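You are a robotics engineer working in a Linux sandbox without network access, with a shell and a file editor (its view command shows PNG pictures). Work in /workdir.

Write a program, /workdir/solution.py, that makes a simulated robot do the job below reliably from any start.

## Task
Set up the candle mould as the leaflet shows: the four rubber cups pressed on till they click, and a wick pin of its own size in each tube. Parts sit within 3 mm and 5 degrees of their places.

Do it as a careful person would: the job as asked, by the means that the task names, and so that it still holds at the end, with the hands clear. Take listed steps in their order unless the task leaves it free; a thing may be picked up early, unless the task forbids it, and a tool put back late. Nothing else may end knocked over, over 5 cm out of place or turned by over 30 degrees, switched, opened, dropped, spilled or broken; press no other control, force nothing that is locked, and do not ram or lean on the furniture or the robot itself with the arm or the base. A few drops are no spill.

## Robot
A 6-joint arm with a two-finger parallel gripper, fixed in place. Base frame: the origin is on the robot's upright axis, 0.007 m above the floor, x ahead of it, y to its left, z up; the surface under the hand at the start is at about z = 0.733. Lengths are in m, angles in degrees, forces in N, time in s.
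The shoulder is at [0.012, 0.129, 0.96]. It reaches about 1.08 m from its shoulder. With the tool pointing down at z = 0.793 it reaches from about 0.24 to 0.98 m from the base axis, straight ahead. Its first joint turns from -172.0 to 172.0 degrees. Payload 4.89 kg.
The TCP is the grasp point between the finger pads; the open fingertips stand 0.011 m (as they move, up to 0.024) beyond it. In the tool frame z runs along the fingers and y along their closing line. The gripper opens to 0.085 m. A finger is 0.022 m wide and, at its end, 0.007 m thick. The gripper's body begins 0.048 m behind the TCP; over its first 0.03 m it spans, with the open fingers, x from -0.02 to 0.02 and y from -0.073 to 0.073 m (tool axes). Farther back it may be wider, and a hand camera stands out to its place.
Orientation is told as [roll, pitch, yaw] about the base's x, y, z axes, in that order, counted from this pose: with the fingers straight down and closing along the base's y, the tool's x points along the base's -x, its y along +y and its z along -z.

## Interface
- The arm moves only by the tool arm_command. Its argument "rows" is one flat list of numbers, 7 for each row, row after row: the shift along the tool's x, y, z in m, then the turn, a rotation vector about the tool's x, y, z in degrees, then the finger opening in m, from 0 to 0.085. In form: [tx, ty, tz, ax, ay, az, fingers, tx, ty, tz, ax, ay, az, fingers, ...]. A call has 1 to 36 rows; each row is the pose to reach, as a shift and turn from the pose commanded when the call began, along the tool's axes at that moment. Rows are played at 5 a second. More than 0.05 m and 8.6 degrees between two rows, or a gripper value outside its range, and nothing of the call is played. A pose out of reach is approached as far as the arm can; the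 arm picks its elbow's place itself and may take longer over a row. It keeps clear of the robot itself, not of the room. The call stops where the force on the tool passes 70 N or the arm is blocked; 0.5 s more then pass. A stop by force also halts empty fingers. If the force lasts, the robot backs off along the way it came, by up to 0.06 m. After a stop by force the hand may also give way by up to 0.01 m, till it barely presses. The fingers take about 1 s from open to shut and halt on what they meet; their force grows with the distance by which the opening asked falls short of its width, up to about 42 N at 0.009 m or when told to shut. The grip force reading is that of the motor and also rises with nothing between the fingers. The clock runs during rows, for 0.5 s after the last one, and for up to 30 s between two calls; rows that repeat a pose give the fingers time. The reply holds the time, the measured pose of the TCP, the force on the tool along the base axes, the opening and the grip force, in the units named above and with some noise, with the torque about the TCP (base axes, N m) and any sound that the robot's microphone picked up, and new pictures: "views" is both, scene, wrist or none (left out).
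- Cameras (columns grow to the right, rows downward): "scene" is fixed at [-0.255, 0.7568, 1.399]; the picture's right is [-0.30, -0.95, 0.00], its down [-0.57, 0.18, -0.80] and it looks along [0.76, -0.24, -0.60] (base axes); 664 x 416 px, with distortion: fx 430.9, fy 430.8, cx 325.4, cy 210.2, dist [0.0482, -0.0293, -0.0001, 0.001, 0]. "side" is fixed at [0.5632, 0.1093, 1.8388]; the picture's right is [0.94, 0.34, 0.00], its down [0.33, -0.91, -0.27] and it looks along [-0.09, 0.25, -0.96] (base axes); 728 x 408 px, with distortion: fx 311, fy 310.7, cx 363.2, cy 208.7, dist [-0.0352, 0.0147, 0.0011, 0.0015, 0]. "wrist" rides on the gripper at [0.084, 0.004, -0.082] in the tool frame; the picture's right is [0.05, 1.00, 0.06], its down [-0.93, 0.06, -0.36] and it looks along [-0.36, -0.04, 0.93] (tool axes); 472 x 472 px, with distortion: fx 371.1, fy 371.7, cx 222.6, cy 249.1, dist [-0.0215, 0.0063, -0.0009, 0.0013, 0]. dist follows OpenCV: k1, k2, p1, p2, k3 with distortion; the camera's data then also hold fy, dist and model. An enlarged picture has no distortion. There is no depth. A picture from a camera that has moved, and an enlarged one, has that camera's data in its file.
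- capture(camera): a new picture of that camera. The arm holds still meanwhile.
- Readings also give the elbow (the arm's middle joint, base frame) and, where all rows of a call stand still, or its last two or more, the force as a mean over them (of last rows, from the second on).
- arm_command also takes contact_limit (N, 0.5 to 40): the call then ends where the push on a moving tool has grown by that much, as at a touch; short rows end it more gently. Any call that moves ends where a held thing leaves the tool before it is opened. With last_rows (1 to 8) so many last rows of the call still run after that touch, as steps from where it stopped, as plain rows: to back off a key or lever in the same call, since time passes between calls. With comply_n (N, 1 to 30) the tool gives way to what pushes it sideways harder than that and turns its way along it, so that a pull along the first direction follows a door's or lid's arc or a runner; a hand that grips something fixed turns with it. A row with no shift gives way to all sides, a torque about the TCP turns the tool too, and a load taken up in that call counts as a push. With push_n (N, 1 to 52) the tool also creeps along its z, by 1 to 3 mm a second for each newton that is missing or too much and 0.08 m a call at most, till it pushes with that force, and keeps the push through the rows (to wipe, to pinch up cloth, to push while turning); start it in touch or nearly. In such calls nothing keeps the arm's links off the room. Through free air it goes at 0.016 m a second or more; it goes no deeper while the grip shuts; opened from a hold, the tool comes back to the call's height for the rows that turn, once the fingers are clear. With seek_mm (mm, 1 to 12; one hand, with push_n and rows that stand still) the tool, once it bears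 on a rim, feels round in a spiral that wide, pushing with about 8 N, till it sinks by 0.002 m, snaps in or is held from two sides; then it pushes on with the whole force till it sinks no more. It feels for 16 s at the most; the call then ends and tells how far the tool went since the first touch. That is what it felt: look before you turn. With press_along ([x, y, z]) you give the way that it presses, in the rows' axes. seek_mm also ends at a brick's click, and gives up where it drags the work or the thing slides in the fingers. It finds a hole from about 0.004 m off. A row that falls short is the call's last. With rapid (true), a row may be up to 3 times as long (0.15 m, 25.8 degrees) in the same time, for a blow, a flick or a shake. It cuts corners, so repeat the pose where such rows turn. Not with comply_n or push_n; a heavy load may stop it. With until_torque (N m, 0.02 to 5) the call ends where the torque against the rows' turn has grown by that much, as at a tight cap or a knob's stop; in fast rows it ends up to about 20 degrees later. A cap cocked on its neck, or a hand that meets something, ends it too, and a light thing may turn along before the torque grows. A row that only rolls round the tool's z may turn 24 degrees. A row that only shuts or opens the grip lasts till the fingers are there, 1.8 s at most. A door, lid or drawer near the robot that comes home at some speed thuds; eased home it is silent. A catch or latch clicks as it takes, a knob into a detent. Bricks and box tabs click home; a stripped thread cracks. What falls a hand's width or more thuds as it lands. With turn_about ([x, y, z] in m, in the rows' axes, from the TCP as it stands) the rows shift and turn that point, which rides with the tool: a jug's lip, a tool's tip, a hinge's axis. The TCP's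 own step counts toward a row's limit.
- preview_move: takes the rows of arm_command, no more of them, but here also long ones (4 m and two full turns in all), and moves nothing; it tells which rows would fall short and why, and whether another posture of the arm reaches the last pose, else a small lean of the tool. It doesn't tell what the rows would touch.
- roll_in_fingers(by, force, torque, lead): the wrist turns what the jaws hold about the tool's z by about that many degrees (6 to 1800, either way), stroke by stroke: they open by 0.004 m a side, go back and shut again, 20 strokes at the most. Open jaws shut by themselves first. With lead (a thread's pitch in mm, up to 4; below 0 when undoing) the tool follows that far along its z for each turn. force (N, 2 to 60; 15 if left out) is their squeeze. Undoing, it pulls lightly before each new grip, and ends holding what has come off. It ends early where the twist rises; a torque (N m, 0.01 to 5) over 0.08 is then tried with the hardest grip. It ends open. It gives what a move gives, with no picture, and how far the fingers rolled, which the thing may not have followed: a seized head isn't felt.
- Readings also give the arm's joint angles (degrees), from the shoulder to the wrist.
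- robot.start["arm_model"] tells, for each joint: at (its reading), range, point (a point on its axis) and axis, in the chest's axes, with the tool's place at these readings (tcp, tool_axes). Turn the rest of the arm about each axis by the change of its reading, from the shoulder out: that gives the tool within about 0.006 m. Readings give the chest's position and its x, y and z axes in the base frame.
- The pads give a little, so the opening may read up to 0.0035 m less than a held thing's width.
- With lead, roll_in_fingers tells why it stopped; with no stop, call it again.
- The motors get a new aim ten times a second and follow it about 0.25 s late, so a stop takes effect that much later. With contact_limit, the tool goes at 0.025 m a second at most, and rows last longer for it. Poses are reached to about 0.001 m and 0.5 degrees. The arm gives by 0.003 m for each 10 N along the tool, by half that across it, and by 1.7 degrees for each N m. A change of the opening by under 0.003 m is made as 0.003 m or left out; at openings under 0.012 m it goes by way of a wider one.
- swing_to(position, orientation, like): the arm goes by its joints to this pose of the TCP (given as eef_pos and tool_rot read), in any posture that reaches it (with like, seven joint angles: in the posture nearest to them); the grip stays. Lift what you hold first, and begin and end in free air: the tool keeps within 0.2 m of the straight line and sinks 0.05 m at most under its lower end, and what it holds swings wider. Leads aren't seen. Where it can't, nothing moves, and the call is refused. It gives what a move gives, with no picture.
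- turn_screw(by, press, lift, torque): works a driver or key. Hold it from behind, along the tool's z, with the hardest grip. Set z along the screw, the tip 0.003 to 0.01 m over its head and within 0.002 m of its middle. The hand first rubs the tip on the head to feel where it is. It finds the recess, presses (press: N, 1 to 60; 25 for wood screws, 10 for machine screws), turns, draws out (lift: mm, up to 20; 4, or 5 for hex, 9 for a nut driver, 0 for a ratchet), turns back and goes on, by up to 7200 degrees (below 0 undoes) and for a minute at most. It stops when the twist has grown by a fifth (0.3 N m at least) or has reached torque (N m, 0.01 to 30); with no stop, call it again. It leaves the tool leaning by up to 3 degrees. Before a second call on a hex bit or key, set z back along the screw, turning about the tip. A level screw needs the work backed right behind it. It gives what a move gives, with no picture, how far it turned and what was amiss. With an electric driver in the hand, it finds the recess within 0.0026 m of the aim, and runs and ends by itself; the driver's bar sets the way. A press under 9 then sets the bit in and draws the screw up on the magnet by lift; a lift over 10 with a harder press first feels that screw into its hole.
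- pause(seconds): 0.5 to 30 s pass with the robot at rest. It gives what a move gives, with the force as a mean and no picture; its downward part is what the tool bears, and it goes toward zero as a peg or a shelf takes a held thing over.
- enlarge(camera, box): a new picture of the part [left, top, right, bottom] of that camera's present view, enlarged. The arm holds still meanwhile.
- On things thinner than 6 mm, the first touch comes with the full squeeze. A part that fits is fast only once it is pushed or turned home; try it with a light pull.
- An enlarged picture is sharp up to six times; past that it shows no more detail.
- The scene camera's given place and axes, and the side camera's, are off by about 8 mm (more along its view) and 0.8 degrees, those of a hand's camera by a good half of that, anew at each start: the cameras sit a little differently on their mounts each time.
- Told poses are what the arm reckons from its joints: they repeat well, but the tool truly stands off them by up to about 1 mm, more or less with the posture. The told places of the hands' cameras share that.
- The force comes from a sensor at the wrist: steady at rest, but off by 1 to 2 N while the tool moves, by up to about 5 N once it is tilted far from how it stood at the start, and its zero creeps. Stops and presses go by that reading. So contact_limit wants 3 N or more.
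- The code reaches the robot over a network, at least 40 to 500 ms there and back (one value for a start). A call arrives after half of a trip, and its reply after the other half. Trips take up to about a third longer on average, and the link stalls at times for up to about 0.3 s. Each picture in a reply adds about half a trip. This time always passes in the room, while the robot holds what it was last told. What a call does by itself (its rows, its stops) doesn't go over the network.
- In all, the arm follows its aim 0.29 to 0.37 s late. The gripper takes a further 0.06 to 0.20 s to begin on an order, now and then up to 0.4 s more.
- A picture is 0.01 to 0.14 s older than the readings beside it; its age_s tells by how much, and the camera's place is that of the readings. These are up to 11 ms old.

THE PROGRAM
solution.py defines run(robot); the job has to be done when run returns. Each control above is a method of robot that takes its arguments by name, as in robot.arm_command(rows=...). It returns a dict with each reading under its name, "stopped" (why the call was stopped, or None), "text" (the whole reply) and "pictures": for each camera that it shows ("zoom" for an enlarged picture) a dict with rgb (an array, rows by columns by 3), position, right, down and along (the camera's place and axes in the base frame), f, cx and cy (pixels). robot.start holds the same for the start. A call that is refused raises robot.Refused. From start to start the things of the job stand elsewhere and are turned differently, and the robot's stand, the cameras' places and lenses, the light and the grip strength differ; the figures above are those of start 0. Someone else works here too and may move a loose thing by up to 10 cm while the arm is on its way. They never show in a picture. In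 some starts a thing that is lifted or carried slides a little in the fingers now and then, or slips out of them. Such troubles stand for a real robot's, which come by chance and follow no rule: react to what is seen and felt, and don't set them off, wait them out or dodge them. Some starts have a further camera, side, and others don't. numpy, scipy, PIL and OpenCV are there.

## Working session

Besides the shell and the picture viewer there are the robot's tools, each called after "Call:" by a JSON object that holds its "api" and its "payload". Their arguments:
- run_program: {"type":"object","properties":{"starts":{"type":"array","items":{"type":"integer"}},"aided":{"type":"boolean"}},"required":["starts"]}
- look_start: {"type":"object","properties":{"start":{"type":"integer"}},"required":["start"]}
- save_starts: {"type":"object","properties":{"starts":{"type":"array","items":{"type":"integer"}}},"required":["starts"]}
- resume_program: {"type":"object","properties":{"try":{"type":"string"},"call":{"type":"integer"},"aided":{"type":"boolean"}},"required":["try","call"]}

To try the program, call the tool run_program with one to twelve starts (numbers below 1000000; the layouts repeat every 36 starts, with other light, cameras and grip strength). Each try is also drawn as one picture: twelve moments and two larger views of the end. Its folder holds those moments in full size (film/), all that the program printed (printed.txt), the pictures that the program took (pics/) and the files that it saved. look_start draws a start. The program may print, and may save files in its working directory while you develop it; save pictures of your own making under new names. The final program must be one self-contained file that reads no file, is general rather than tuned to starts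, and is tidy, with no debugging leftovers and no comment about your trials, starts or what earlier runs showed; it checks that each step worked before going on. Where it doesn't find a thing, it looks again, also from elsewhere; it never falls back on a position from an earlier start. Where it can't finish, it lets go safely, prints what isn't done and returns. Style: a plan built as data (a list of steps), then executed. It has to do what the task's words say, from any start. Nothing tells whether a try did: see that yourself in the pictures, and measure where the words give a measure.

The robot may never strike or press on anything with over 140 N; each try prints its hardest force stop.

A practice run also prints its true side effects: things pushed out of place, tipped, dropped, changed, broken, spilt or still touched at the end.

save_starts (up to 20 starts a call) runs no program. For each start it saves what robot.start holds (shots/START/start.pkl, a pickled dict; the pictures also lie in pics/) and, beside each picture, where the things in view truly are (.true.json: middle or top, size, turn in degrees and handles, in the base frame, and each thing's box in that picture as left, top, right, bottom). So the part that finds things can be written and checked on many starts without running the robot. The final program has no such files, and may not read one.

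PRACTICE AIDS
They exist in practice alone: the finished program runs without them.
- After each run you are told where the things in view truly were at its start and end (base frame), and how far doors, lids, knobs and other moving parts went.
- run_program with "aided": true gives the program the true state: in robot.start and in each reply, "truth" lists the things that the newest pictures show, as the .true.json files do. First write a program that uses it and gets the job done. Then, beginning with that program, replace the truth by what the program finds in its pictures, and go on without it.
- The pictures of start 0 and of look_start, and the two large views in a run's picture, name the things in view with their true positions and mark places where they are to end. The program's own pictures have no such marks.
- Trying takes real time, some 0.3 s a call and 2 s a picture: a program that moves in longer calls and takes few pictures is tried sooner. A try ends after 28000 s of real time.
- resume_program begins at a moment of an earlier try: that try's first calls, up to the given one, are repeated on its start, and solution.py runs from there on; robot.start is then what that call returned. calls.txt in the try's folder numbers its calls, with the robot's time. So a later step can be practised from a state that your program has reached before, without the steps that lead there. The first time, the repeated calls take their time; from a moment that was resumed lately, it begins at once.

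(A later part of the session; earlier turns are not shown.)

View /workdir/v/x.png

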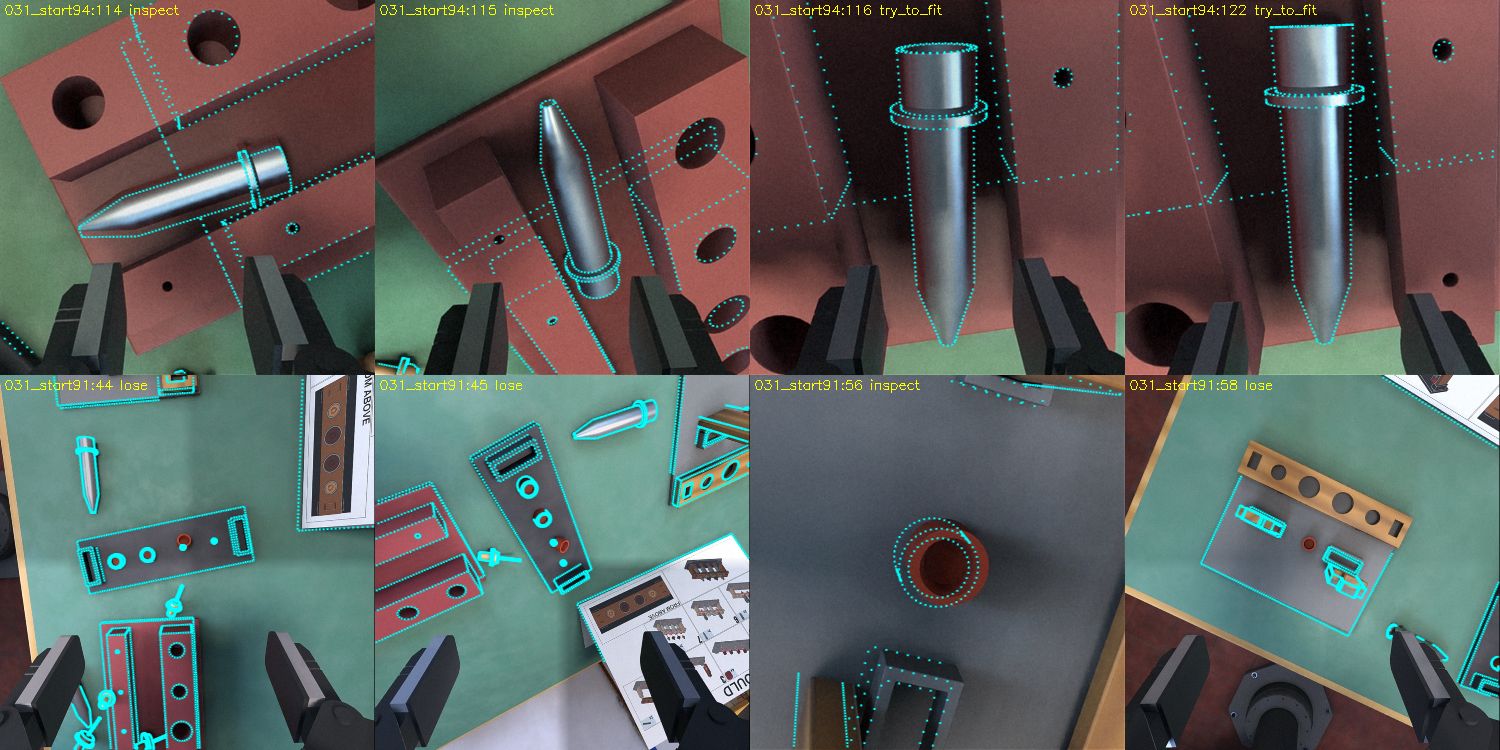

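```bash
cd /workdir && wc -l parts/*.py && cat parts/30_views.py parts/35_search.py
```

```text
   198 parts/10_geometry.py
   197 parts/20_kit.py
   253 parts/30_views.py
   373 parts/35_search.py
   175 parts/40_arm.py
    68 parts/50_room.py
   237 parts/60_grasps.py
   273 parts/70_bench.py
   430 parts/80_job.py
  2204 total
# ---------------------------------------------------------------- pictures

def sample(image, pixels):
    """Bilinear values of an image at an array of (column, row)."""
    flat = np.asarray(pixels, np.float32).reshape(-1, 2)
    count = len(flat)
    sheet = np.zeros((count // 1024 + 1, 1024, 2), np.float32)
    sheet.reshape(-1, 2)[:count] = flat
    values = cv2.remap(image, sheet, None, cv2.INTER_LINEAR, borderMode=cv2.BORDER_REPLICATE)
    return values.reshape(-1, *image.shape[2:])[:count].reshape(pixels.shape[:-1] + image.shape[2:])


def stitch(tiles):
    """Joins enlarged pictures from one place: the picture, its focal length and its centre."""
    f = np.mean([tile["f"] for tile in tiles])
    centres = [np.array([tile["cx"], tile["cy"]]) for tile in tiles]
    if len(tiles) == 1:
        return tiles[0]["rgb"], f, centres[0]
    low = np.min([-c / t["f"] for t, c in zip(tiles, centres)], axis=0) * f + 3
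    high = np.max([(t["rgb"].shape[1::-1] - c) / t["f"] for t, c in zip(tiles, centres)], axis=0) * f - 3
    size = tuple(int(n) for n in high - low)
    total, weights = 0, 1e-9
    for tile, centre in zip(tiles, centres):
        zoom = f / tile["f"]
        warp = np.column_stack([np.eye(2) * zoom, -low - centre * zoom])
        fade = np.outer(*(np.bartlett(n) + 1e-3 for n in tile["rgb"].shape[:2])).astype(np.float32)
        fade = cv2.warpAffine(fade, warp, size)[..., None]
        total = total + fade * cv2.warpAffine(tile["rgb"], warp, size, borderMode=cv2.BORDER_REPLICATE)
        weights = weights + fade
    return np.round(total / weights).astype(np.uint8), f, -low


def camera_pose(picture):
    axes = np.column_stack([picture["right"], picture["down"], picture["along"]])
    return pose(Rotation.from_matrix(axes).as_matrix(), picture["position"])


@dataclass
class Mount:
    """The wrist camera's told pose on the tool, and the correction to it."""
    told: np.ndarray
    fix: np.ndarray

    @property
    def true(self):
        return self.told @ self.fix


class View:
    """A picture from the wrist camera, with the pose and opening that the hand had."""

    def __init__(self, tiles, mount, opening):
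        self.rgb, self.f, self.centre = stitch(tiles)
        self.told, self.mount, self.opening = camera_pose(tiles[-1]), mount, opening
        self._tones = {}

    @property
    def camera(self):
        return self.told @ self.mount.fix

    @property
    def tool(self):
        return self.told @ inverse(self.mount.told)

    def project(self, points):
        """Pixels and depths of points in the base frame."""
        local = apply(inverse(self.camera), points)
        depth = np.maximum(local[..., 2], 0.01)
        return local[..., :2] * (self.f / depth[..., None]) + self.centre, depth

    def on_level(self, pixels, height):
        """Where the rays through these pixels meet a level plane."""
        camera = self.camera
        flat = (pixels - self.centre) / self.f
        rays = flat @ camera[:3, :2].T + camera[:3, 2]
        return camera[:3, 3] + rays * (height - camera[2, 3]) / np.minimum(rays[..., 2:], -0.05)

    def frames(self, pixels, border=2):
        limit = np.array(self.rgb.shape[1::-1]) - 1 - border
        return np.all((pixels >= border) & (pixels <= limit), axis=-1)

    def shows(self, points, others=()):
        """Which points lie in the picture, hidden neither by the fingers nor by the other things."""
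        bodies = [(hand_shape(round(self.opening, 3)), self.tool)] + [(o.shape, o.pose) for o in others]
        return self.frames(self.project(points)[0]) & in_sight(points, self.camera[:3, 3], bodies)

    def tones(self, blur, pixels):
        """The blurred picture's colours at some pixels, lifted so that noise in the dark has little contrast."""
        if blur not in self._tones:
            self._tones[blur] = cv2.GaussianBlur(self.rgb.astype(np.uint16) * 256, (0, 0), blur)
        return sample(self._tones[blur], pixels) / np.float32(256) + 40


def in_sight(points, eye, bodies, margin=0.4 * MM):
    """Which points none of the bodies, given as (shape, pose), hides from the eye."""
    seen = np.ones(len(points), bool)
    rays = unit(points - eye)
    for shape, T in bodies:
        to_body = apply(T, shape.middle) - eye
        miss = to_body @ to_body - (rays @ to_body) ** 2
        near = seen & (miss < (shape.radius + 2 * MM) ** 2)
        if near.any():
            back = inverse(T)
            seen[near] = ~shape.hides(apply(back, points[near]), apply(back, eye), margin)
    return seen


class EdgeMatch:
    """A thing's edges in one view, each with the picture's nearest steps of colour."""

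    TAPS = 12
    CLEAR_STEP = 0.05
    NOISE = 0.5 * MM

    def __init__(self, view, thing, others, reach, offset=np.zeros(3)):
        self.view, self.thing = view, thing
        edges = thing.shape.outline(apply(inverse(thing.pose), view.camera[:3, 3]))
        points = apply(thing.pose, edges[:, :3])
        edges = edges[view.frames(view.project(points)[0]) if thing.kind == "pads" else
                      view.shows(points, [other for other in others if other is not thing])]
        points = apply(thing.pose, edges[:, :3]) + offset
        pixels, depth = view.project(points)
        ahead = view.project(points + edges[:, 3:6] @ thing.pose[:3, :3].T * MM)[0] - pixels
        self.points = edges[:, :3] / thing.shape.mm
        self.pixel_size = view.project(thing.middle)[1] / view.f
        self.weight = edges[:, 6] * np.linalg.norm(ahead, axis=1) * depth / view.f / MM
        self.origin, along = pixels, unit(ahead)
        self.normal = along[:, ::-1] * (-1, 1)
        stride = max(0.6, reach / self.pixel_size / self.TAPS)
        taps = np.arange(-self.TAPS - 2, self.TAPS + 3) * stride
        probe = pixels[:, None] + taps[:, None] * self.normal[:, None]
        blur = 0.7 if stride < 1.4 else 1.5 if stride < 3 else 3
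        aside = max(1.2, 0.4 * MM / self.pixel_size) * along[:, None]
        self._find_steps(sum(view.tones(blur, probe + k * aside) for k in (-1, 0, 1)) / 3, stride)

    def _find_steps(self, profile, stride):
        change = profile[:, 2:] - profile[:, :-2]
        step = np.linalg.norm(change, axis=-1)
        contrast = np.linalg.norm(change / profile[:, 1:-1], axis=-1)[:, 1:-1]
        before, here, after = step[:, :-2], step[:, 1:-1], step[:, 2:]
        peaks = np.where((here > before) & (here >= after), contrast, 0)
        fine = np.clip((after - before) / np.maximum(4 * here - 2 * before - 2 * after, 1e-9), -0.5, 0.5)
        best = np.argsort(-peaks, axis=1)[:, :4]
        self.steps = (best - self.TAPS + np.take_along_axis(fine, best, 1)) * stride * self.pixel_size
        peaks = np.take_along_axis(peaks, best, 1) ** 2
        self.clarity = peaks / (peaks + self.CLEAR_STEP ** 2)

    def compare(self, tolerance, offset=np.zeros(3)):
        """The edge points, their misses (m) from the likeliest steps, and how far those are trusted."""
        points = apply(self.thing.pose, self.points * self.thing.shape.mm) + offset
        moved = np.sum((self.view.project(points)[0] - self.origin) * self.normal, axis=1)
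        misses = self.steps - (moved * self.pixel_size)[:, None]
        trust = self.clarity / (1 + (misses / max(tolerance, 1.2 * self.pixel_size)) ** 2) ** 2
        pick = np.arange(len(points)), trust.argmax(1)
        return points, misses[pick], trust[pick]

    def directions(self, points):
        """For each edge point, how its miss shrinks with a shift of the point."""
        camera = self.view.camera
        local = apply(inverse(camera), points)
        inward = -np.sum(self.normal * local[:, :2], axis=1) / local[:, 2]
        gain = self.view.f * self.pixel_size / local[:, 2:]
        return np.column_stack([self.normal, inward]) * gain @ camera[:3, :3].T

    def equations(self, tolerance, pivot=np.eye(4), offset=np.zeros(3)):
        """Rows, weights and misses for changes of the mount, the scale, the thing's pose and the view's place."""
        points, misses, trust = self.compare(tolerance, offset)
        push, camera = self.directions(points), self.view.camera
        local, sideways = apply(inverse(camera), points), push @ camera[:3, :3]
        rows = np.column_stack([-sideways, -np.cross(local, sideways),
                                np.sum(push * (points - self.thing.pose[:3, 3]), axis=1),
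                                push @ pivot[:3, :3], np.cross(points - pivot[:3, 3], push) @ pivot[:3, :3], push])
        return rows, trust * self.weight / (self.NOISE ** 2 + self.pixel_size ** 2), misses


def agreement(thing, views, others=(), rivals=()):
    """The share of the thing's visible edges that the views bear out, and how many are visible.

    Edges that lie on the image of a rival don't count for it.
    """
    found = visible = 1e-9
    for view in views:
        match = EdgeMatch(view, thing, others, 1.5 * MM)
        offset = np.zeros(3)
        for tolerance in (1.2 * MM, 0.8 * MM, 0.6 * MM):
            points, misses, trust = match.compare(tolerance, offset)
            rows = match.directions(points)
            pull = rows.T * trust * match.weight
            offset += np.linalg.solve(pull @ rows + 2 * np.eye(3), pull @ misses - 2 * offset)
        points, _, trust = match.compare(0.6 * MM, offset)
        eye = view.camera[:3, 3]
        own = in_sight(2 * points - eye, eye, [(rival.shape, rival.pose) for rival in rivals], 2 * MM)
        found += trust * own @ match.weight
        visible += match.weight.sum()
    return found / (visible + 5), visible


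POSTURE_ERROR = 0.35 * MM
ENOUGH_EDGES = 40


def fit(things, views, others, reaches, slack, pivot=None, kit=None):
    """Moves the things, as one body, till their edges lie on those in the views.

    reaches: how far (mm) edges are sought, round by round. slack: how far the pose may be off, in mm
    and degrees along and about the pivot's axes. The arm's reckoning differs a little between
    postures, so each view but the last may shift. With a kit, its scale and the camera's mount are
    fitted as well, with the open finger pads as a gauge.
    """
    mount = views[0].mount
    pivot = pose(place=things[0].middle) if pivot is None else pivot
    common = np.r_[4 * MM, 4 * MM, 8 * MM, [0.008] * 3, 0.03] if kit else np.full(7, 1e-9)
    spread = np.r_[common, np.multiply(slack[:3], MM), np.radians(slack[3:]), [POSTURE_ERROR] * 3 * len(views)]
    if not kit:
        spread[-3:] = 1e-9
    total = np.zeros(len(spread))
    offsets = total[13:].reshape(-1, 3)
    for reach in np.multiply(reaches, MM):
        matches = [(j, EdgeMatch(view, thing, others, reach, offsets[j]))
                   for thing in things for j, view in enumerate(views)]
        pads = [EdgeMatch(view, Thing("pads", view.tool, kit), (), reach) for view in views[-3:] if kit]
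        for tolerance in reach * np.array([0.9, 0.7, 0.5, 0.4]):
            stiffness, pull = np.eye(len(spread)), -total / spread
            terms = [(np.r_[:13, 13 + 3 * j:16 + 3 * j], *match.equations(tolerance, pivot, offsets[j]))
                     for j, match in matches]
            for columns, rows, weights, misses in terms + [(np.r_[:6], *m.equations(tolerance)) for m in pads]:
                rows = rows[:, :len(columns)] * spread[columns]
                stiffness[np.ix_(columns, columns)] += rows.T * weights @ rows
                pull[columns] += rows.T * weights @ misses
            change = np.linalg.solve(stiffness, pull) * spread
            total += change
            move = pivot @ pose(Rotation.from_rotvec(change[10:13]).as_matrix(), change[7:10]) @ inverse(pivot)
            for thing in things:
                thing.pose = move @ thing.pose
            if kit:
                mount.fix = mount.fix @ pose(Rotation.from_rotvec(change[3:6]).as_matrix(), change[:3])
                kit.scale *= 1 + change[6]


def best_fit(thing, starts, views, others, reaches, slack, pivot=None):
    """Fits a thing from further starting poses as long as the views bear out none of them very well."""
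    others = [other for other in others if other is not thing]
    best = agreement(thing, views, others)[0]
    for start in starts:
        if best > 0.7:
            break
        guess = thing.at(start)
        fit([guess], views, others, reaches, slack, pivot)
        share, visible = agreement(guess, views, others)
        if share > best + 0.04 and visible > ENOUGH_EDGES:
            best, thing.pose = share, guess.pose


# ---------------------------------------------------------------- finding things

class Relief:
    """How high the table and the things on it stand, with the things grown by a margin."""

    def __init__(self, things, level, margin, cell=2 * MM):
        skin = np.vstack([thing.skin for thing in things])
        self.cell, self.corner = cell, skin[:, :2].min(0) - margin - 12 * cell
        cells = ((skin[:, :2] - self.corner) / cell).astype(int)
        heights = np.zeros(cells.max(0) + cells.min(0) + 1, np.float32)
        np.maximum.at(heights, tuple(cells.T), np.maximum(skin[:, 2] - level, 0))
        heights = cv2.morphologyEx(heights, cv2.MORPH_CLOSE, disc(4 * MM / cell))
        self.heights = cv2.dilate(heights, disc(margin / cell)) + np.float32(level)

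    def under(self, points):
        cells = ((points[..., :2] - self.corner) / self.cell).astype(int)
        rows, columns = self.heights.shape
        return self.heights[np.clip(cells[..., 0], 0, rows - 1), np.clip(cells[..., 1], 0, columns - 1)]

    def clearance(self, poses, points):
        """For each pose, how far the lowest of the points that ride with it stays above the relief."""
        gaps = [np.zeros(0)]
        for first in range(0, len(poses), 200):
            batch = poses[first:first + 200]
            moved = points @ np.swapaxes(batch[:, :3, :3], 1, 2) + batch[:, None, :3, 3]
            gaps.append((moved[..., 2] - self.under(moved)).min(1))
        return np.concatenate(gaps)


def disc(radius):
    span = np.arange(-int(radius + 0.5), int(radius + 0.5) + 1)
    return (np.hypot(*np.meshgrid(span, span)) < radius + 0.5).astype(np.uint8)


def stud_row(view, level):
    """The pixels of the base's four bright studs, in their order, or None."""
    height = level + 16 * MM
    per_mm = view.f * MM / view.project(view.on_level(view.centre, height))[1]
    red = np.log(cv2.GaussianBlur(view.rgb[..., 0].astype(np.float32), (0, 0), 1.8 * per_mm) + 15)
    ring = disc(9 * per_mm)
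    ring = ring - cv2.erode(ring, disc(1), borderValue=0)
    lone = (red - cv2.dilate(red, ring)) * (red == cv2.dilate(red, disc(5 * per_mm)))
    rows, columns = np.nonzero(lone > 0.12)
    order = np.argsort(-lone[rows, columns])[:60]
< truncated lines 309-365 >
...round)[0]
        seen = view.frames(pixels)
        seen[seen] = view.shows(ground[seen], known)
        tint[seen] = np.diff(np.log(view.tones(3, pixels[seen])), axis=-1)
    between = cv2.convexHull(np.float32(np.vstack([thing.skin[:, :2] for thing in known])))
    sure = cv2.fillConvexPoly(np.zeros(ground.shape[:2], np.uint8), np.int32((between - span[0]) / 0.01), 1)
    alike = np.linalg.norm(tints - np.nanmedian(tints[:, sure > 0], axis=(0, 1)), axis=-1) < 0.16
    mostly_alike = np.uint8(2 * alike.sum(0) > np.isfinite(tints[..., 0]).sum(0))
    top = cv2.morphologyEx(mostly_alike | sure, cv2.MORPH_OPEN, disc(2))
    patches = cv2.connectedComponents(top)[1]
    return cv2.convexHull(np.float32(ground[patches == np.median(patches[sure > 0])][:, :2]))


class Rest(NamedTuple):
    """A way to lie: the tilt, the step of the yaws to try, how high it is propped (mm), and how usual it is."""
    tilt: float
    step: float = 360
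    props: float = 0
    odds: float = 1
    roll: float = 0


RESTS = {
    "base": [Rest(0, 3)], "rack": [Rest(0, 3)], "tray": [Rest(0, 3)], "leaflet": [Rest(60, 2)],
    "rail": [Rest(0, 3, props=15), Rest(0, 3, props=4)],
    "cup": [Rest(0), Rest(28, 30, odds=0.85), Rest(90, 15, odds=0.7), Rest(180, odds=0.7)],
    "upright": [Rest(0, 6), Rest(90, 4, odds=0.8)],
    "tube": [Rest(0), Rest(74, 3), Rest(86, 3), Rest(91, 3, props=6), Rest(180, odds=0.6)],
    "pin": [Rest(0), Rest(0, props=-7), Rest(14, 30), Rest(180, odds=0.7),
            *(Rest(tilt, 8) for tilt in (58, 72, 88, 110, 124, 138))],
}
# Further ways to lie, for a thing that has fallen against another.
LEANS = {
    "rail": [*(Rest(tilt, 3, odds=0.8, roll=90) for tilt in (8, 16, 24)), Rest(30, 3, odds=0.8),
             *(Rest(0, 3, props=height, odds=0.8) for height in (35, 102, 122))],
    "cup": [Rest(tilt, 20, odds=0.6) for tilt in (60, 120, 150)],
    "upright": [*(Rest(tilt, 4, odds=0.7) for tilt in (20, 45, 62, 76, 104, 118)),
                *(Rest(90, 4, odds=0.6, roll=roll) for roll in (30, 60, 90, 120, 150))],
    "tube": [Rest(tilt, 4, odds=0.8) for tilt in (20, 42, 60, 102, 115, 130)],
}
SURE, LIKELY = 0.45, 0.08
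FACING_THE_ROBOT = ("leaflet", "tray")
EYES = unit(np.array([p for p in product((-1, -0.42, 0, 0.42, 1), repeat=3) if np.abs(p).max() == 1]))

# The colours of the kinds, against the base's grey: bounds on the logs of red/green, green/blue and green.
OAK = [(0.15, 0.45), (0.18, 0.55), (-0.5, 1.0)]
PEWTER = [(-0.3, 0.15), (-0.12, 0.12), (-3, 3)]
TINTS = {
    "base": [(-0.08, 0.08), (-0.08, 0.08), (-1.2, 0.25)],
    "leaflet": [(-0.1, 0.1), (-0.1, 0.1), (0.5, 3)],
    "tray": [(-0.08, 0.08), (-0.05, 0.1), (0, 1.0)],
    "rack": [(0.42, 1.2), (-0.15, 0.4), (-1.0, 0.7)],
    "cup": [(0.42, 1.3), (-0.15, 0.45), (-1.2, 0.9)],
    "slim pin": [(0.08, 0.42), (0.2, 0.55), (-0.3, 1.2)],
    "stout pin": [(0.08, 0.48), (0.08, 0.33), (-1.0, 0.5)],
    "rail": OAK, "upright": OAK, "slim tube": PEWTER, "stout tube": PEWTER,
}


def likeness(thing, colours):
    """How well colours suit a thing, from 0 to 1."""
    red, green, blue = np.moveaxis(np.log(colours + 10) - thing.kit.grey, -1, 0)
    beyond = sum((value - np.clip(value, *bounds)) ** 2
                 for value, bounds in zip((red - green, green - blue, green), TINTS[thing.kind]))
    return 1 / (1 + beyond / 0.07 ** 2)


@lru_cache(maxsize=32)
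def templates(shape):
    """The point where a shape's edges are densest, and even samples of its outline from each of EYES."""
    anchor = np.average(shape.creases[:, :3], axis=0, weights=shape.creases[:, 6])
    samples = []
    for eye in EYES:
        edges = shape.outline(anchor + 0.6 * eye)
        ladder = np.cumsum(edges[:, 6] * np.linalg.norm(np.cross(edges[:, 3:6], eye), axis=1))
        samples.append(edges[np.searchsorted(ladder, (np.arange(72) + 0.5) / 72 * ladder[-1]), :6]
                       if len(edges) else np.zeros((72, 6)))
    return anchor, np.array(samples) - np.r_[anchor, 0, 0, 0]


class EdgeField:
    """The edges of a view that no known thing accounts for, sorted by direction and spread a little."""

    BINS = 8
    COARSE = 3

    def __init__(self, view, known, grain, around):
        self.view, self.zoom = view, min(1.0, view.project(around)[1] / view.f / grain)
        small = cv2.resize(view.rgb, None, fx=self.zoom, fy=self.zoom, interpolation=cv2.INTER_AREA)
        colours = cv2.GaussianBlur(small.astype(np.float32), (0, 0), 0.8)
        across, down = (cv2.Sobel(np.log(colours + 40), -1, *order, scale=0.25) for order in ((1, 0), (0, 1)))
        doubled = np.sum((across + 1j * down) ** 2, axis=-1)
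        power, heading = np.abs(doubled), np.angle(doubled) / 2
        pixels = np.moveaxis(np.indices(power.shape, np.float32)[::-1], 0, -1)
        normal = np.stack([np.cos(heading), np.sin(heading)], axis=-1)
        ridge = (power >= sample(power, pixels + normal)) & (power >= sample(power, pixels - normal))
        clarity = ridge * power / (power + np.float32(0.07 ** 2))
        maps = [clarity * np.cos(heading - np.float32(np.pi * k / self.BINS)) ** 16 for k in range(self.BINS)]
        for thing in known:
            self._erase(maps, thing)
        spread = np.array([cv2.GaussianBlur(cv2.dilate(m, disc(2)), (0, 0), 1.0) for m in maps])
        self.maps = np.clip(100 * (spread - 0.4 * spread.mean(0)), -10, 100).astype(np.int8)
        coarse = np.s_[::self.COARSE, ::self.COARSE]
        ground = view.on_level((pixels[coarse] + 0.5) / self.zoom - 0.5, around[2])[1::3, 1::3]
        open_to_view = view.shows(ground.reshape(-1, 3), [thing for thing in known if thing.kind == "leaflet"])
        self.open = cv2.resize(np.uint8(open_to_view.reshape(ground.shape[:2])), power.shape[::-1])
        self.open[[0, -1]] = self.open[:, [0, -1]] = 0
        self.maps[:, self.open == 0] = 20
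        self.colours = colours[coarse].copy()
        self.edges = np.array([cv2.GaussianBlur(cv2.blur(m, (3, 3))[coarse], (0, 0), 4) for m in maps])
        self._promise = {}

    def _pixels(self, points):
        return (self.view.project(points)[0] + 0.5) * self.zoom - 0.5

    def _bins(self, points, tangents):
        ahead = self._pixels(points + tangents * MM) - self._pixels(points)
        return np.round((bearing(ahead) + 90) * self.BINS / 180).astype(int) % self.BINS

    def _erase(self, maps, thing):
        edges = thing.shape.outline(apply(inverse(thing.pose), self.view.camera[:3, 3]))
        points, tangents = apply(thing.pose, edges[:, :3]), edges[:, 3:6] @ thing.pose[:3, :3].T
        strokes = np.stack([self._pixels(points + side * 2 * MM * tangents) for side in (-1, 1)], axis=1)
        bins = self._bins(points, tangents)
        for k, image in enumerate(maps):
            alike = (bins - k + 2) % self.BINS < 5
            cv2.polylines(image, list(np.round(strokes[alike]).astype(np.int32)), False, 0, 3)

    def shows(self, points):
        return sample(self.open, self._pixels(points)) > 0.5

    def promise(self, thing, points):
        """How much of a thing's colour lies round the points; for a small thing, also how many edges."""
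        if thing.kind not in self._promise:
            promise = cv2.GaussianBlur(likeness(thing, self.colours).astype(np.float32), (0, 0), 2.4)
            if thing.family in ROUND:
                promise *= np.median(self.edges, axis=0)
            elif not thing.large:
                promise *= cv2.GaussianBlur(self.edges.mean(0), (0, 0), 8)
            self._promise = {thing.kind: promise}
        return sample(self._promise[thing.kind], self._pixels(points) / self.COARSE)

    def scores(self, samples, rotations, anchors):
        """How well an outline matches at each of some nearby anchors (rows), for each rotation (columns)."""
        centre = anchors.mean(0)
        nearest = ((self.view.camera[:3, 3] - centre) @ rotations @ EYES.T).argmax(1)
        points, tangents = (samples[nearest, :, k:k + 3] @ np.swapaxes(rotations, 1, 2) for k in (0, 3))
        offsets = np.round(self._pixels(centre + points) - self._pixels(centre)).astype(np.int32)
        spots = np.round(self._pixels(anchors)).astype(np.int32)
        _, height, width = self.maps.shape
        columns = np.clip(spots[:, 0, None, None] + offsets[..., 0], 0, width - 1)
        rows = np.clip(spots[:, 1, None, None] + offsets[..., 1], 0, height - 1)
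        planes = (self._bins(centre + points, tangents) * height * width).astype(np.int32)
        return self.maps.take(rows * width + columns + planes).sum(-1, dtype=np.int16) / (100 * samples.shape[1])


def proposals(thing, rests, fields, spots, count):
    """The likeliest poses, with their scores, of a thing that rests on one of the spots."""
    anchor, samples = templates(thing.shape)
    found = []
    for rest in rests:
        rotations = turn(Z, np.arange(0, 360, rest.step)) @ turn(X, rest.tilt) @ turn(Z, rest.roll)
        anchors = spots + Z * (rest.props * MM - ((thing.shape.skin - anchor) @ rotations[0, 2]).min())
        seen = np.array([field.shows(anchors) for field in fields])
        shares = seen / (seen.sum(0) + 0.3)
        promise = np.sum([field.promise(thing, anchors) for field in fields] * shares, axis=0)
        chosen = np.argsort(-promise)[:min(2500, np.sum(promise > 0.02 * promise.max()))]
        tiles = np.floor(anchors[chosen] / (0.05, 0.05, 0.02)) @ (1e4, 1e2, 1)
        for tile in np.unique(tiles):
            group = chosen[tiles == tile]
            total = sum(share[:, None] * field.scores(samples, rotations, anchors[group])
                        for field, share in zip(fields, shares[:, group]) if share.any())
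            if thing.kind in FACING_THE_ROBOT:
                total = total * (angle_between(rotations[:, :2, 1], anchors[group[0], :2]) < 75)
            place, rotation = np.unravel_index(total.argmax(), total.shape)
            found.append((total.max() * rest.odds, anchors[group[place]], rotations[rotation]))
    kept = []
    for score, place, rotation in sorted(found, key=lambda entry: -entry[0]):
        near = [R for _, p, R in kept if np.linalg.norm(p - place) < 0.025]
        if len(kept) < count and len(near) < 2 and all(angle_between(R[:, 2], rotation[:, 2]) > 22 for R in near):
            kept.append((score, place, rotation))
    return [(score, thing.at(pose(rotation, place - rotation @ anchor))) for score, place, rotation in kept]


def overlap(a, b):
    """Whether two things would share the same room."""
    if np.linalg.norm(a.middle - b.middle) > a.shape.radius + b.shape.radius:
        return False
    a, b = sorted((a, b), key=lambda thing: thing.shape.radius)
    return np.mean(b.distance(a.skin[::3]) < -MM) > 0.12 or np.linalg.norm(a.middle - b.middle) < 0.008


def supports(area, known, grain, raised):
    """Points of an area that a thing may rest on: the table, the flat plates, and if raised also higher tops."""
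    level = known[0].kit.level
    span = np.arange(-1.3, 1.3, 3 * grain)
    spots = np.stack([*np.meshgrid(span, span), np.full((len(span),) * 2, level)], axis=-1).reshape(-1, 3)
    spots = spots[area(spots)]
    if not raised:
        return spots
    plates = [thing for thing in known if thing.large and thing.kind != "leaflet"]
    low = Relief([thing for thing in plates if thing.middle[2] < level + 0.04], level, 0).under(spots) - level
    high = Relief(plates, level, 0).under(spots) - level
    layers = (np.minimum(low, 8 * MM), low > -1), (low, low > 0.01), (high, high > low + 0.01)
    return np.vstack([(spots + np.outer(height, Z))[where] for height, where in layers])


def hanging(thing, known):
    """A pin as it would hang by its disc in each wide hole of the rack, where the two rims look like one."""
    racks = [other for other in known if other.kind == "rack" and thing.family == "pin"]
    return [(0.5, thing.at(pose(place=rack.point(x, 51, 8.5)))) for rack in racks for x in RACK_HOLES]


def guesses(thing, count, fields, spots, known, thorough):
    """Fitted poses that a thing may have, each with the views that show it and how likely it seemed at first.

    A thorough search also goes by each view alone, which doesn't depend on how high the thing lies.
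    """
    rests = RESTS[thing.family] + LEANS.get(thing.family, []) * thorough
    slack = (8, 8, 0.2, 0.3, 0.3, 4) if thing.large and thing.kind != "rail" else (3, 3, 3, 6, 6, 6)
    reaches = np.array([4, 2.5, 1.5]) * (1.7 if thing.large else 1)
    for chosen in [fields] + [[field] for field in fields if thorough]:
        number, special = (count, hanging(thing, known)) if chosen is fields else (2, [])
        for score, guess in proposals(thing, rests, chosen, spots, number) + special:
            showing = [field.view for field in fields if field.shows(guess.skin[::20]).mean() > 0.2]
            if not showing:
                continue
            if chosen is not fields:
                fit([guess], [chosen[0].view], known, reaches, slack)
                fit([guess], showing, known, reaches[:2] * 2, slack)
            fit([guess], showing, known, reaches, slack)
            tint = likeness(guess, colours_on(guess, showing, known)).mean()
            yield guess, showing, score * min(1, tint / 0.7) ** 2


def same_guess(a, b):
    return a.kind == b.kind and np.linalg.norm(a.middle - b.middle) < 0.015 and angle_between(a.axis, b.axis) < 25


def search(wanted, views, known, area, above=0, thorough=False, disproved=()):
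    """Finds what it can of the wanted things in an area, given as a test of points. Gives each with its merit."""
    large = wanted[0].large
    grain = 2 * MM if large else 0.8 * MM
    spots = supports(area, known, grain, not large) + Z * above
    few = spots[::len(spots) // 300 + 1]
    framed = [few[view.frames(view.project(few)[0])] for view in views]
    fields = [EdgeField(view, known, grain, part.mean(0)) for view, part in zip(views, framed) if len(part)]
    found, lacking = {}, Counter(thing.kind for thing in wanted)
    if not fields:
        return found

    def merit(guess, showing, prior):
        share, visible = agreement(guess, showing, [*known, *found], found)
        return prior * (share - 0.25) * visible ** 0.25

    queue = [(merit(*entry), entry) for thing in {thing.kind: thing for thing in wanted}.values()
             for entry in guesses(thing, 4 + 3 * (lacking[thing.kind] - large), fields, spots, known, thorough)]
    while queue:
        queue.sort(key=lambda item: item[0])
        stale, entry = queue.pop()
        guess = entry[0]
        crowded = any(overlap(guess, other) for other in [*known, *found] if not other.large)
        repeated = any(same_guess(guess, other) for other in disproved)
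        if stale > LIKELY and lacking[guess.kind] and not (crowded or repeated):
            fresh = merit(*entry)
            if fresh > 0.97 * stale:
                found[guess] = fresh
                lacking[guess.kind] -= 1
            else:
                queue.append((fresh, entry))
    return found
```

```bash
cd /workdir && cat parts/70_bench.py
```

```text
# ---------------------------------------------------------------- keeping track of the table

class Setback(Exception):
    """Something did not go as it should."""


class DeadEnd(Exception):
    """A step has failed too often to go on."""


TABLE_LEVEL, OVERHANG = 0.733, 0.05
PARTS = ["cup"] * 4 + ["upright", "stout tube", "slim tube", "stout pin", "slim pin"] * 2
# Shifts of a long part (along it, sideways, up) that leave many of its edges on edges or shadows.
LOOKALIKES = MM * np.vstack([0 * X, *(np.outer((-1, 1), by) for by in (7 * X, 3 * Y, 4 * Z, 14 * X, 8 * Y, 21 * X))])


def sector(middle, half_angle, near, far):
    def inside(points):
        reach = np.linalg.norm(points[:, :2], axis=1)
        return (near < reach) & (reach < far) & (angle_between(points[:, :2], middle[:2]) < half_angle)
    return inside


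def circle(middle, radius):
    return lambda points: np.linalg.norm((points - middle)[:, :2], axis=1) < radius


def rectangle_round(outline, margin):
    middle, size, angle = cv2.minAreaRect(outline)
    axes, half = turn(Z, angle)[:2, :2], np.divide(size, 2) + margin
    return lambda points: np.all(np.abs((points[:, :2] - middle) @ axes) < half, axis=1)


def borne_out(thing, views, others):
    return agreement(thing, views, others)[0] > 0.45


def in_doubt(thing, views, others):
    """Whether the views show enough of a thing's place to tell, and don't bear the thing out."""
    share, visible = agreement(thing, views, others)
    return share < 0.42 and visible > ENOUGH_EDGES


def belied(thing, views, others):
    """Whether the views show a thing's place well, and not the thing."""
    share, visible = agreement(thing, views, others)
    return share < 0.22 and visible > (300 if thing.large else 120)


def settle(thing, views, others, reach):
    """Fits a thing that rests somewhere; one that is nearly upright is taken to be so."""
    if not thing.large or thing.kind == "rail":
        fit([thing], views, others, (reach, 3, 1.5, 1), (4, 4, 4, 6, 6, 6))
    if angle_between(thing.axis, Z) < (6 if thing.kind == "cup" else 1.5):
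        thing.pose = turned(thing.pose, frame(Z, thing.pose[:3, 0]) @ thing.pose[:3, :3].T, thing.middle)
        rise = 0.1 if thing.large and thing.kind != "rail" else 2
        fit([thing], views, others, (reach if thing.large else 1.5, 1.5, 1), (3, 3, rise, 0.001, 0.001, 1))


class Bench:
    """What the robot knows of the things on the table. It looks for them and moves among them."""

    def __init__(self, arm):
        self.arm, self.things, self.mould, self.missing = arm, [], [], []
        self.kit = self.tabletop = self.held = self.in_hand = None

    def others(self, *things):
        return [other for other in self.things if other not in things]

    def room(self):
        return Room(self.others(self.held), self.arm.kinematics)

    def travel(self, goal):
        """Crosses over to a tool pose. Tells whether it got there."""
        load = apply(self.in_hand, self.held.shape.skin) if self.held else np.zeros((0, 3))
        rows = self.room().route(self.arm.tool, goal, (self.arm.opening, self.arm.asked), load)
        return self.arm.play([*rows, goal])

    def go(self, goal, slack=0):
        """Goes to a tool pose in free air, or to within some rows of it."""
        if not (self.travel(goal) or row_count(self.arm.tool, goal) <= slack) or self.arm.touching:
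            self.arm.rise(0.02, 0.01)
            raise Setback("the arm was stopped on its way")

    def look_round(self, points, count, distance, wide=False, ignore=None, best_side=Z):
        """Views of some points from several sides."""
        views = []
        for _ in range(count):
            vantage = self.room().vantage(self.arm, points, distance, views, ignore, best_side)
            if vantage is None:
                raise Setback("there is no place to look from")
            self.go(vantage, slack=1)
            if wide and self.arm.asked < OPEN:
                self.arm.set_fingers(OPEN)
            views.append(self.arm.look_wide(sharp=True) if wide else self.arm.look_at(points, 0.04))
        return views

    def scan(self, middle, reach=0.73, half_angle=45):
        """Views from high above, along an arc round the robot."""
        arm, views = self.arm, []
        station = pose(turn(Y, -10) @ FINGERS_DOWN @ turn(Z, 90), (reach, 0, TABLE_LEVEL + 0.48))
        way = 1 if bearing(arm.tool[:3, 3]) < bearing(middle) else -1
        for angle in bearing(middle) + way * np.arange(-half_angle, half_angle + 1, 15):
            goal = pose(turn(Z, angle)) @ station
            raised = arm.kinematics.drawn_in(shifted(arm.tool, Z * (goal[2, 3] - arm.tool[2, 3])))
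            if self.things:
                self.go(goal, slack=1)
            elif not arm.play([*straight(arm.tool, raised), *arm.kinematics.sweep(raised, goal), goal]):
                raise Setback("the arm was stopped while looking over the table")
            if arm.asked < OPEN:
                arm.set_fingers(OPEN)
            views.append(arm.look_wide(sharp=True))
        return views

    def new(self, *kinds):
        return [Thing(kind, pose(), self.kit) for kind in kinds]

    def find_base(self):
        """Finds the base and the leaflet behind it, and gauges the kit and the camera. Gives the views."""
        overseer = camera_pose(self.arm.robot.start["pictures"]["scene"])
        middle = overseer[:3, 3] + overseer[:3, 2] * (TABLE_LEVEL - overseer[2, 3]) / overseer[2, 2]
        for reach, half_angle in ((0.73, 45), (0.7, 60), (0.6, 90)):
            views = self.scan(middle, reach, half_angle)
            base = gauge_base(views, TABLE_LEVEL)
            if base is None:
                continue
            self.kit, middle = base.kit, base.middle
            self.things = [base, *search(self.new("leaflet"), views, [base], sector(middle, 35, 0.95, 1.3))]
            close = self.look_round(base.skin, 3, 0.34, wide=True, ignore=base)
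            base = gauge_base(views + close, TABLE_LEVEL)
            if all(borne_out(base, [view], ()) for view in close):
                self.kit, self.things[0], self.mould = base.kit, base, [base]
                return views + close
        raise Setback("the base wasn't found")

    def survey(self):
        """Finds the base, the holders and the parts."""
        views = self.find_base()
        middle = self.mould[0].middle
        for kind in ("rail", "rack", "tray"):
            for reach in (None, 0.64):
                views += self.scan(middle, reach, 60) if reach else []
                found = search(self.new(kind), views, self.things, sector(middle, 60 if reach else 45, 0.55, 1.08))
                if found:
                    break
            else:
                raise Setback(f"the {kind} wasn't found")
            self.things += found
        for holder in self.things[-2:]:
            close = self.look_round(holder.skin, 2, 0.42, wide=True, ignore=holder)
            settle(holder, close, self.things, 5)
            views += close
        self.tabletop, self.missing = table_outline(views, self.things), self.new(*PARTS)
        self.look_for_missing(views)
        if self.missing:
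            self.look_everywhere()
        return True

    def miss(self, thing):
        self.things.remove(thing)
        self.missing.append(thing)

    def look_for_missing(self, views, area=circle(np.zeros(3), 1.2)):
        """Takes in the missing things that the views show. A doubtful find is first looked at closely."""
        disproved = []

        def on_table(points):
            return area(points) & rectangle_round(self.tabletop, OVERHANG)(points)

        for large in (True, False):
            for _ in range(3):
                wanted = [thing for thing in self.missing if thing.large == large]
                found = search(wanted, views, self.things, on_table, 0, len(wanted) < 4, disproved) if wanted else {}
                self.things += found
                for thing in found:
                    self.missing.remove(next(other for other in self.missing if other.kind == thing.kind))
                doubtful = {thing: thing.at(thing.pose) for thing, merit in found.items() if merit < SURE}
                false = [thing for thing in doubtful if not self.inspect(thing)]
                for thing in false:
                    self.miss(thing)
                    disproved.append(doubtful[thing])
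                if not false:
                    break

    def lose(self, thing):
        """Looks round the last known place of a thing that isn't there, for it and for what else has gone."""
        self.miss(thing)
        place = np.r_[thing.middle[:2], self.kit.level + 0.02]
        views = self.look_round(place + 0.08 * turn(Z, np.arange(0, 360, 30)) @ X, 3, 0.42, wide=True)
        gone = [other for other in self.things if belied(other, views, self.things)]
        for other in gone:
            if other not in self.mould and other.kind != "leaflet":
                self.miss(other)
        if self.mould[0] in gone:
            self.find_mould()
        self.look_for_missing(views, circle(place, 0.3 if gone else 0.22))

    def look_everywhere(self):
        """Looks over the whole table, then closely round each large thing, till nothing is missing."""
        middle = self.mould[0].middle
        self.look_for_missing(self.scan(middle, 0.78, 45) + self.scan(middle, 0.6, 53))
        for thing in [thing for thing in self.things if thing.kind in ("rack", "base", "tray")]:
            if self.missing:
                self.look_for_missing(self.look_round(thing.skin, 4, 0.36, wide=True, ignore=thing))

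    def follow_mould(self, views, reach, about):
        """Fits the base with all that is on it. Tells whether the views bear it out."""
        before = [thing.pose for thing in self.mould]
        slack = (3, 3, 0.5 if len(views) > 1 else 0.001, 0.001, 0.001, 1)
        fit(self.mould, views, self.things, (reach, 2, 1), slack, pose(place=about))
        shares, weights = np.transpose([agreement(thing, views, self.things) for thing in self.mould])
        if np.average(shares, weights=weights) > 0.4:
            return True
        for thing, T in zip(self.mould, before):
            thing.pose = T
        return False

    def find_mould(self):
        """Looks at the mould from two sides, and for it if it has been moved. Gives the views."""
        base = self.mould[0]
        for distance in (0.3, 0.45, 0.45):
            skin = np.vstack([thing.skin for thing in self.mould])
            views = self.look_round(skin, 2, distance, wide=True, ignore=base)
            if self.follow_mould(views, 5, base.middle):
                return views
            top = next(thing for thing in reversed(self.mould) if thing.large)
            above = top.pose[2, 3] - base.pose[2, 3]
            for found in search([top], views, self.others(*self.mould), circle(base.middle, 0.16), above):
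                move = nearest_spin(top, found.pose) @ inverse(top.pose)
                for thing in self.mould:
                    thing.pose = move @ thing.pose
        raise Setback("the mould is no longer where it was")

    def inspect(self, thing):
        """Looks at a thing and its neighbours from two sides. Gives the views, or None if it isn't there."""
        views = self.look_round(thing.skin, 2, 0.33 if thing.large else 0.24, wide=thing.large, ignore=thing)
        near = [other for other in self.others(thing) if other.distance([thing.middle]) < 0.05]
        if set(near) & set(self.mould):
            self.follow_mould(views, 3, thing.middle)
        for other in near:
            if other not in self.mould and other.kind != "leaflet":
                settle(other, views, self.things, 3)
        settle(thing, views, self.things, 6)
        if thing.family in ("upright", "tube"):
            starts = shifted(thing.pose, LOOKALIKES @ [thing.axis, np.cross(Z, thing.axis), Z])
            best_fit(thing, starts, views, self.things, (3.5, 2, 1.5, 1), (3, 3, 3, 5, 5, 5))
        if thing.kind == "cup":
            self.find_mouth(thing, views)
        return views if all(borne_out(thing, [view], self.things) for view in views) else None

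    def find_mouth(self, cup, views):
        """Settles which end of a cup is its mouth; at a cup that lies, it looks toward both ends."""
        if abs(cup.axis[2]) < 0.7 and borne_out(cup, views, self.things):
            views = [self.look_round(cup.skin, 1, 0.22, ignore=cup, best_side=Z + end * cup.axis)[0] for end in (-1, 1)]
        flipped = cup.at(turned(cup.pose, turn(cup.pose[:3, 0], 180), cup.middle))
        cup.pose = max(cup, flipped, key=lambda guess: agreement(guess, views, self.others(cup))[0]).pose

    def free_spots(self, thing, count):
        """Clear places for a thing, within easy reach and well away from the table's edge, the best first."""
        spots = np.array(list(product(np.arange(-1, 1, 0.015), repeat=2)))
        inside = np.array([cv2.pointPolygonTest(self.tabletop, spot, True) for spot in spots])
        spots, inside = spots[inside > 0.05], inside[inside > 0.05]
        room = cKDTree(np.vstack([other.skin[::4, :2] for other in self.others(thing)])).query(spots)[0]
        costs = (np.maximum(0.12 - room, 0) / 0.025) ** 2 + (np.maximum(0.14 - inside, 0) / 0.04) ** 2
        costs += ((np.linalg.norm(spots, axis=1) - 0.72) / 0.13) ** 2
        costs += np.linalg.norm(spots - thing.middle[:2], axis=1) / 0.4
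        chosen = []
        for _ in range(count):
            chosen.append(np.r_[spots[costs.argmin()], self.kit.level])
            costs[np.linalg.norm(spots - chosen[-1][:2], axis=1) < 0.12] = np.inf
        return chosen
```

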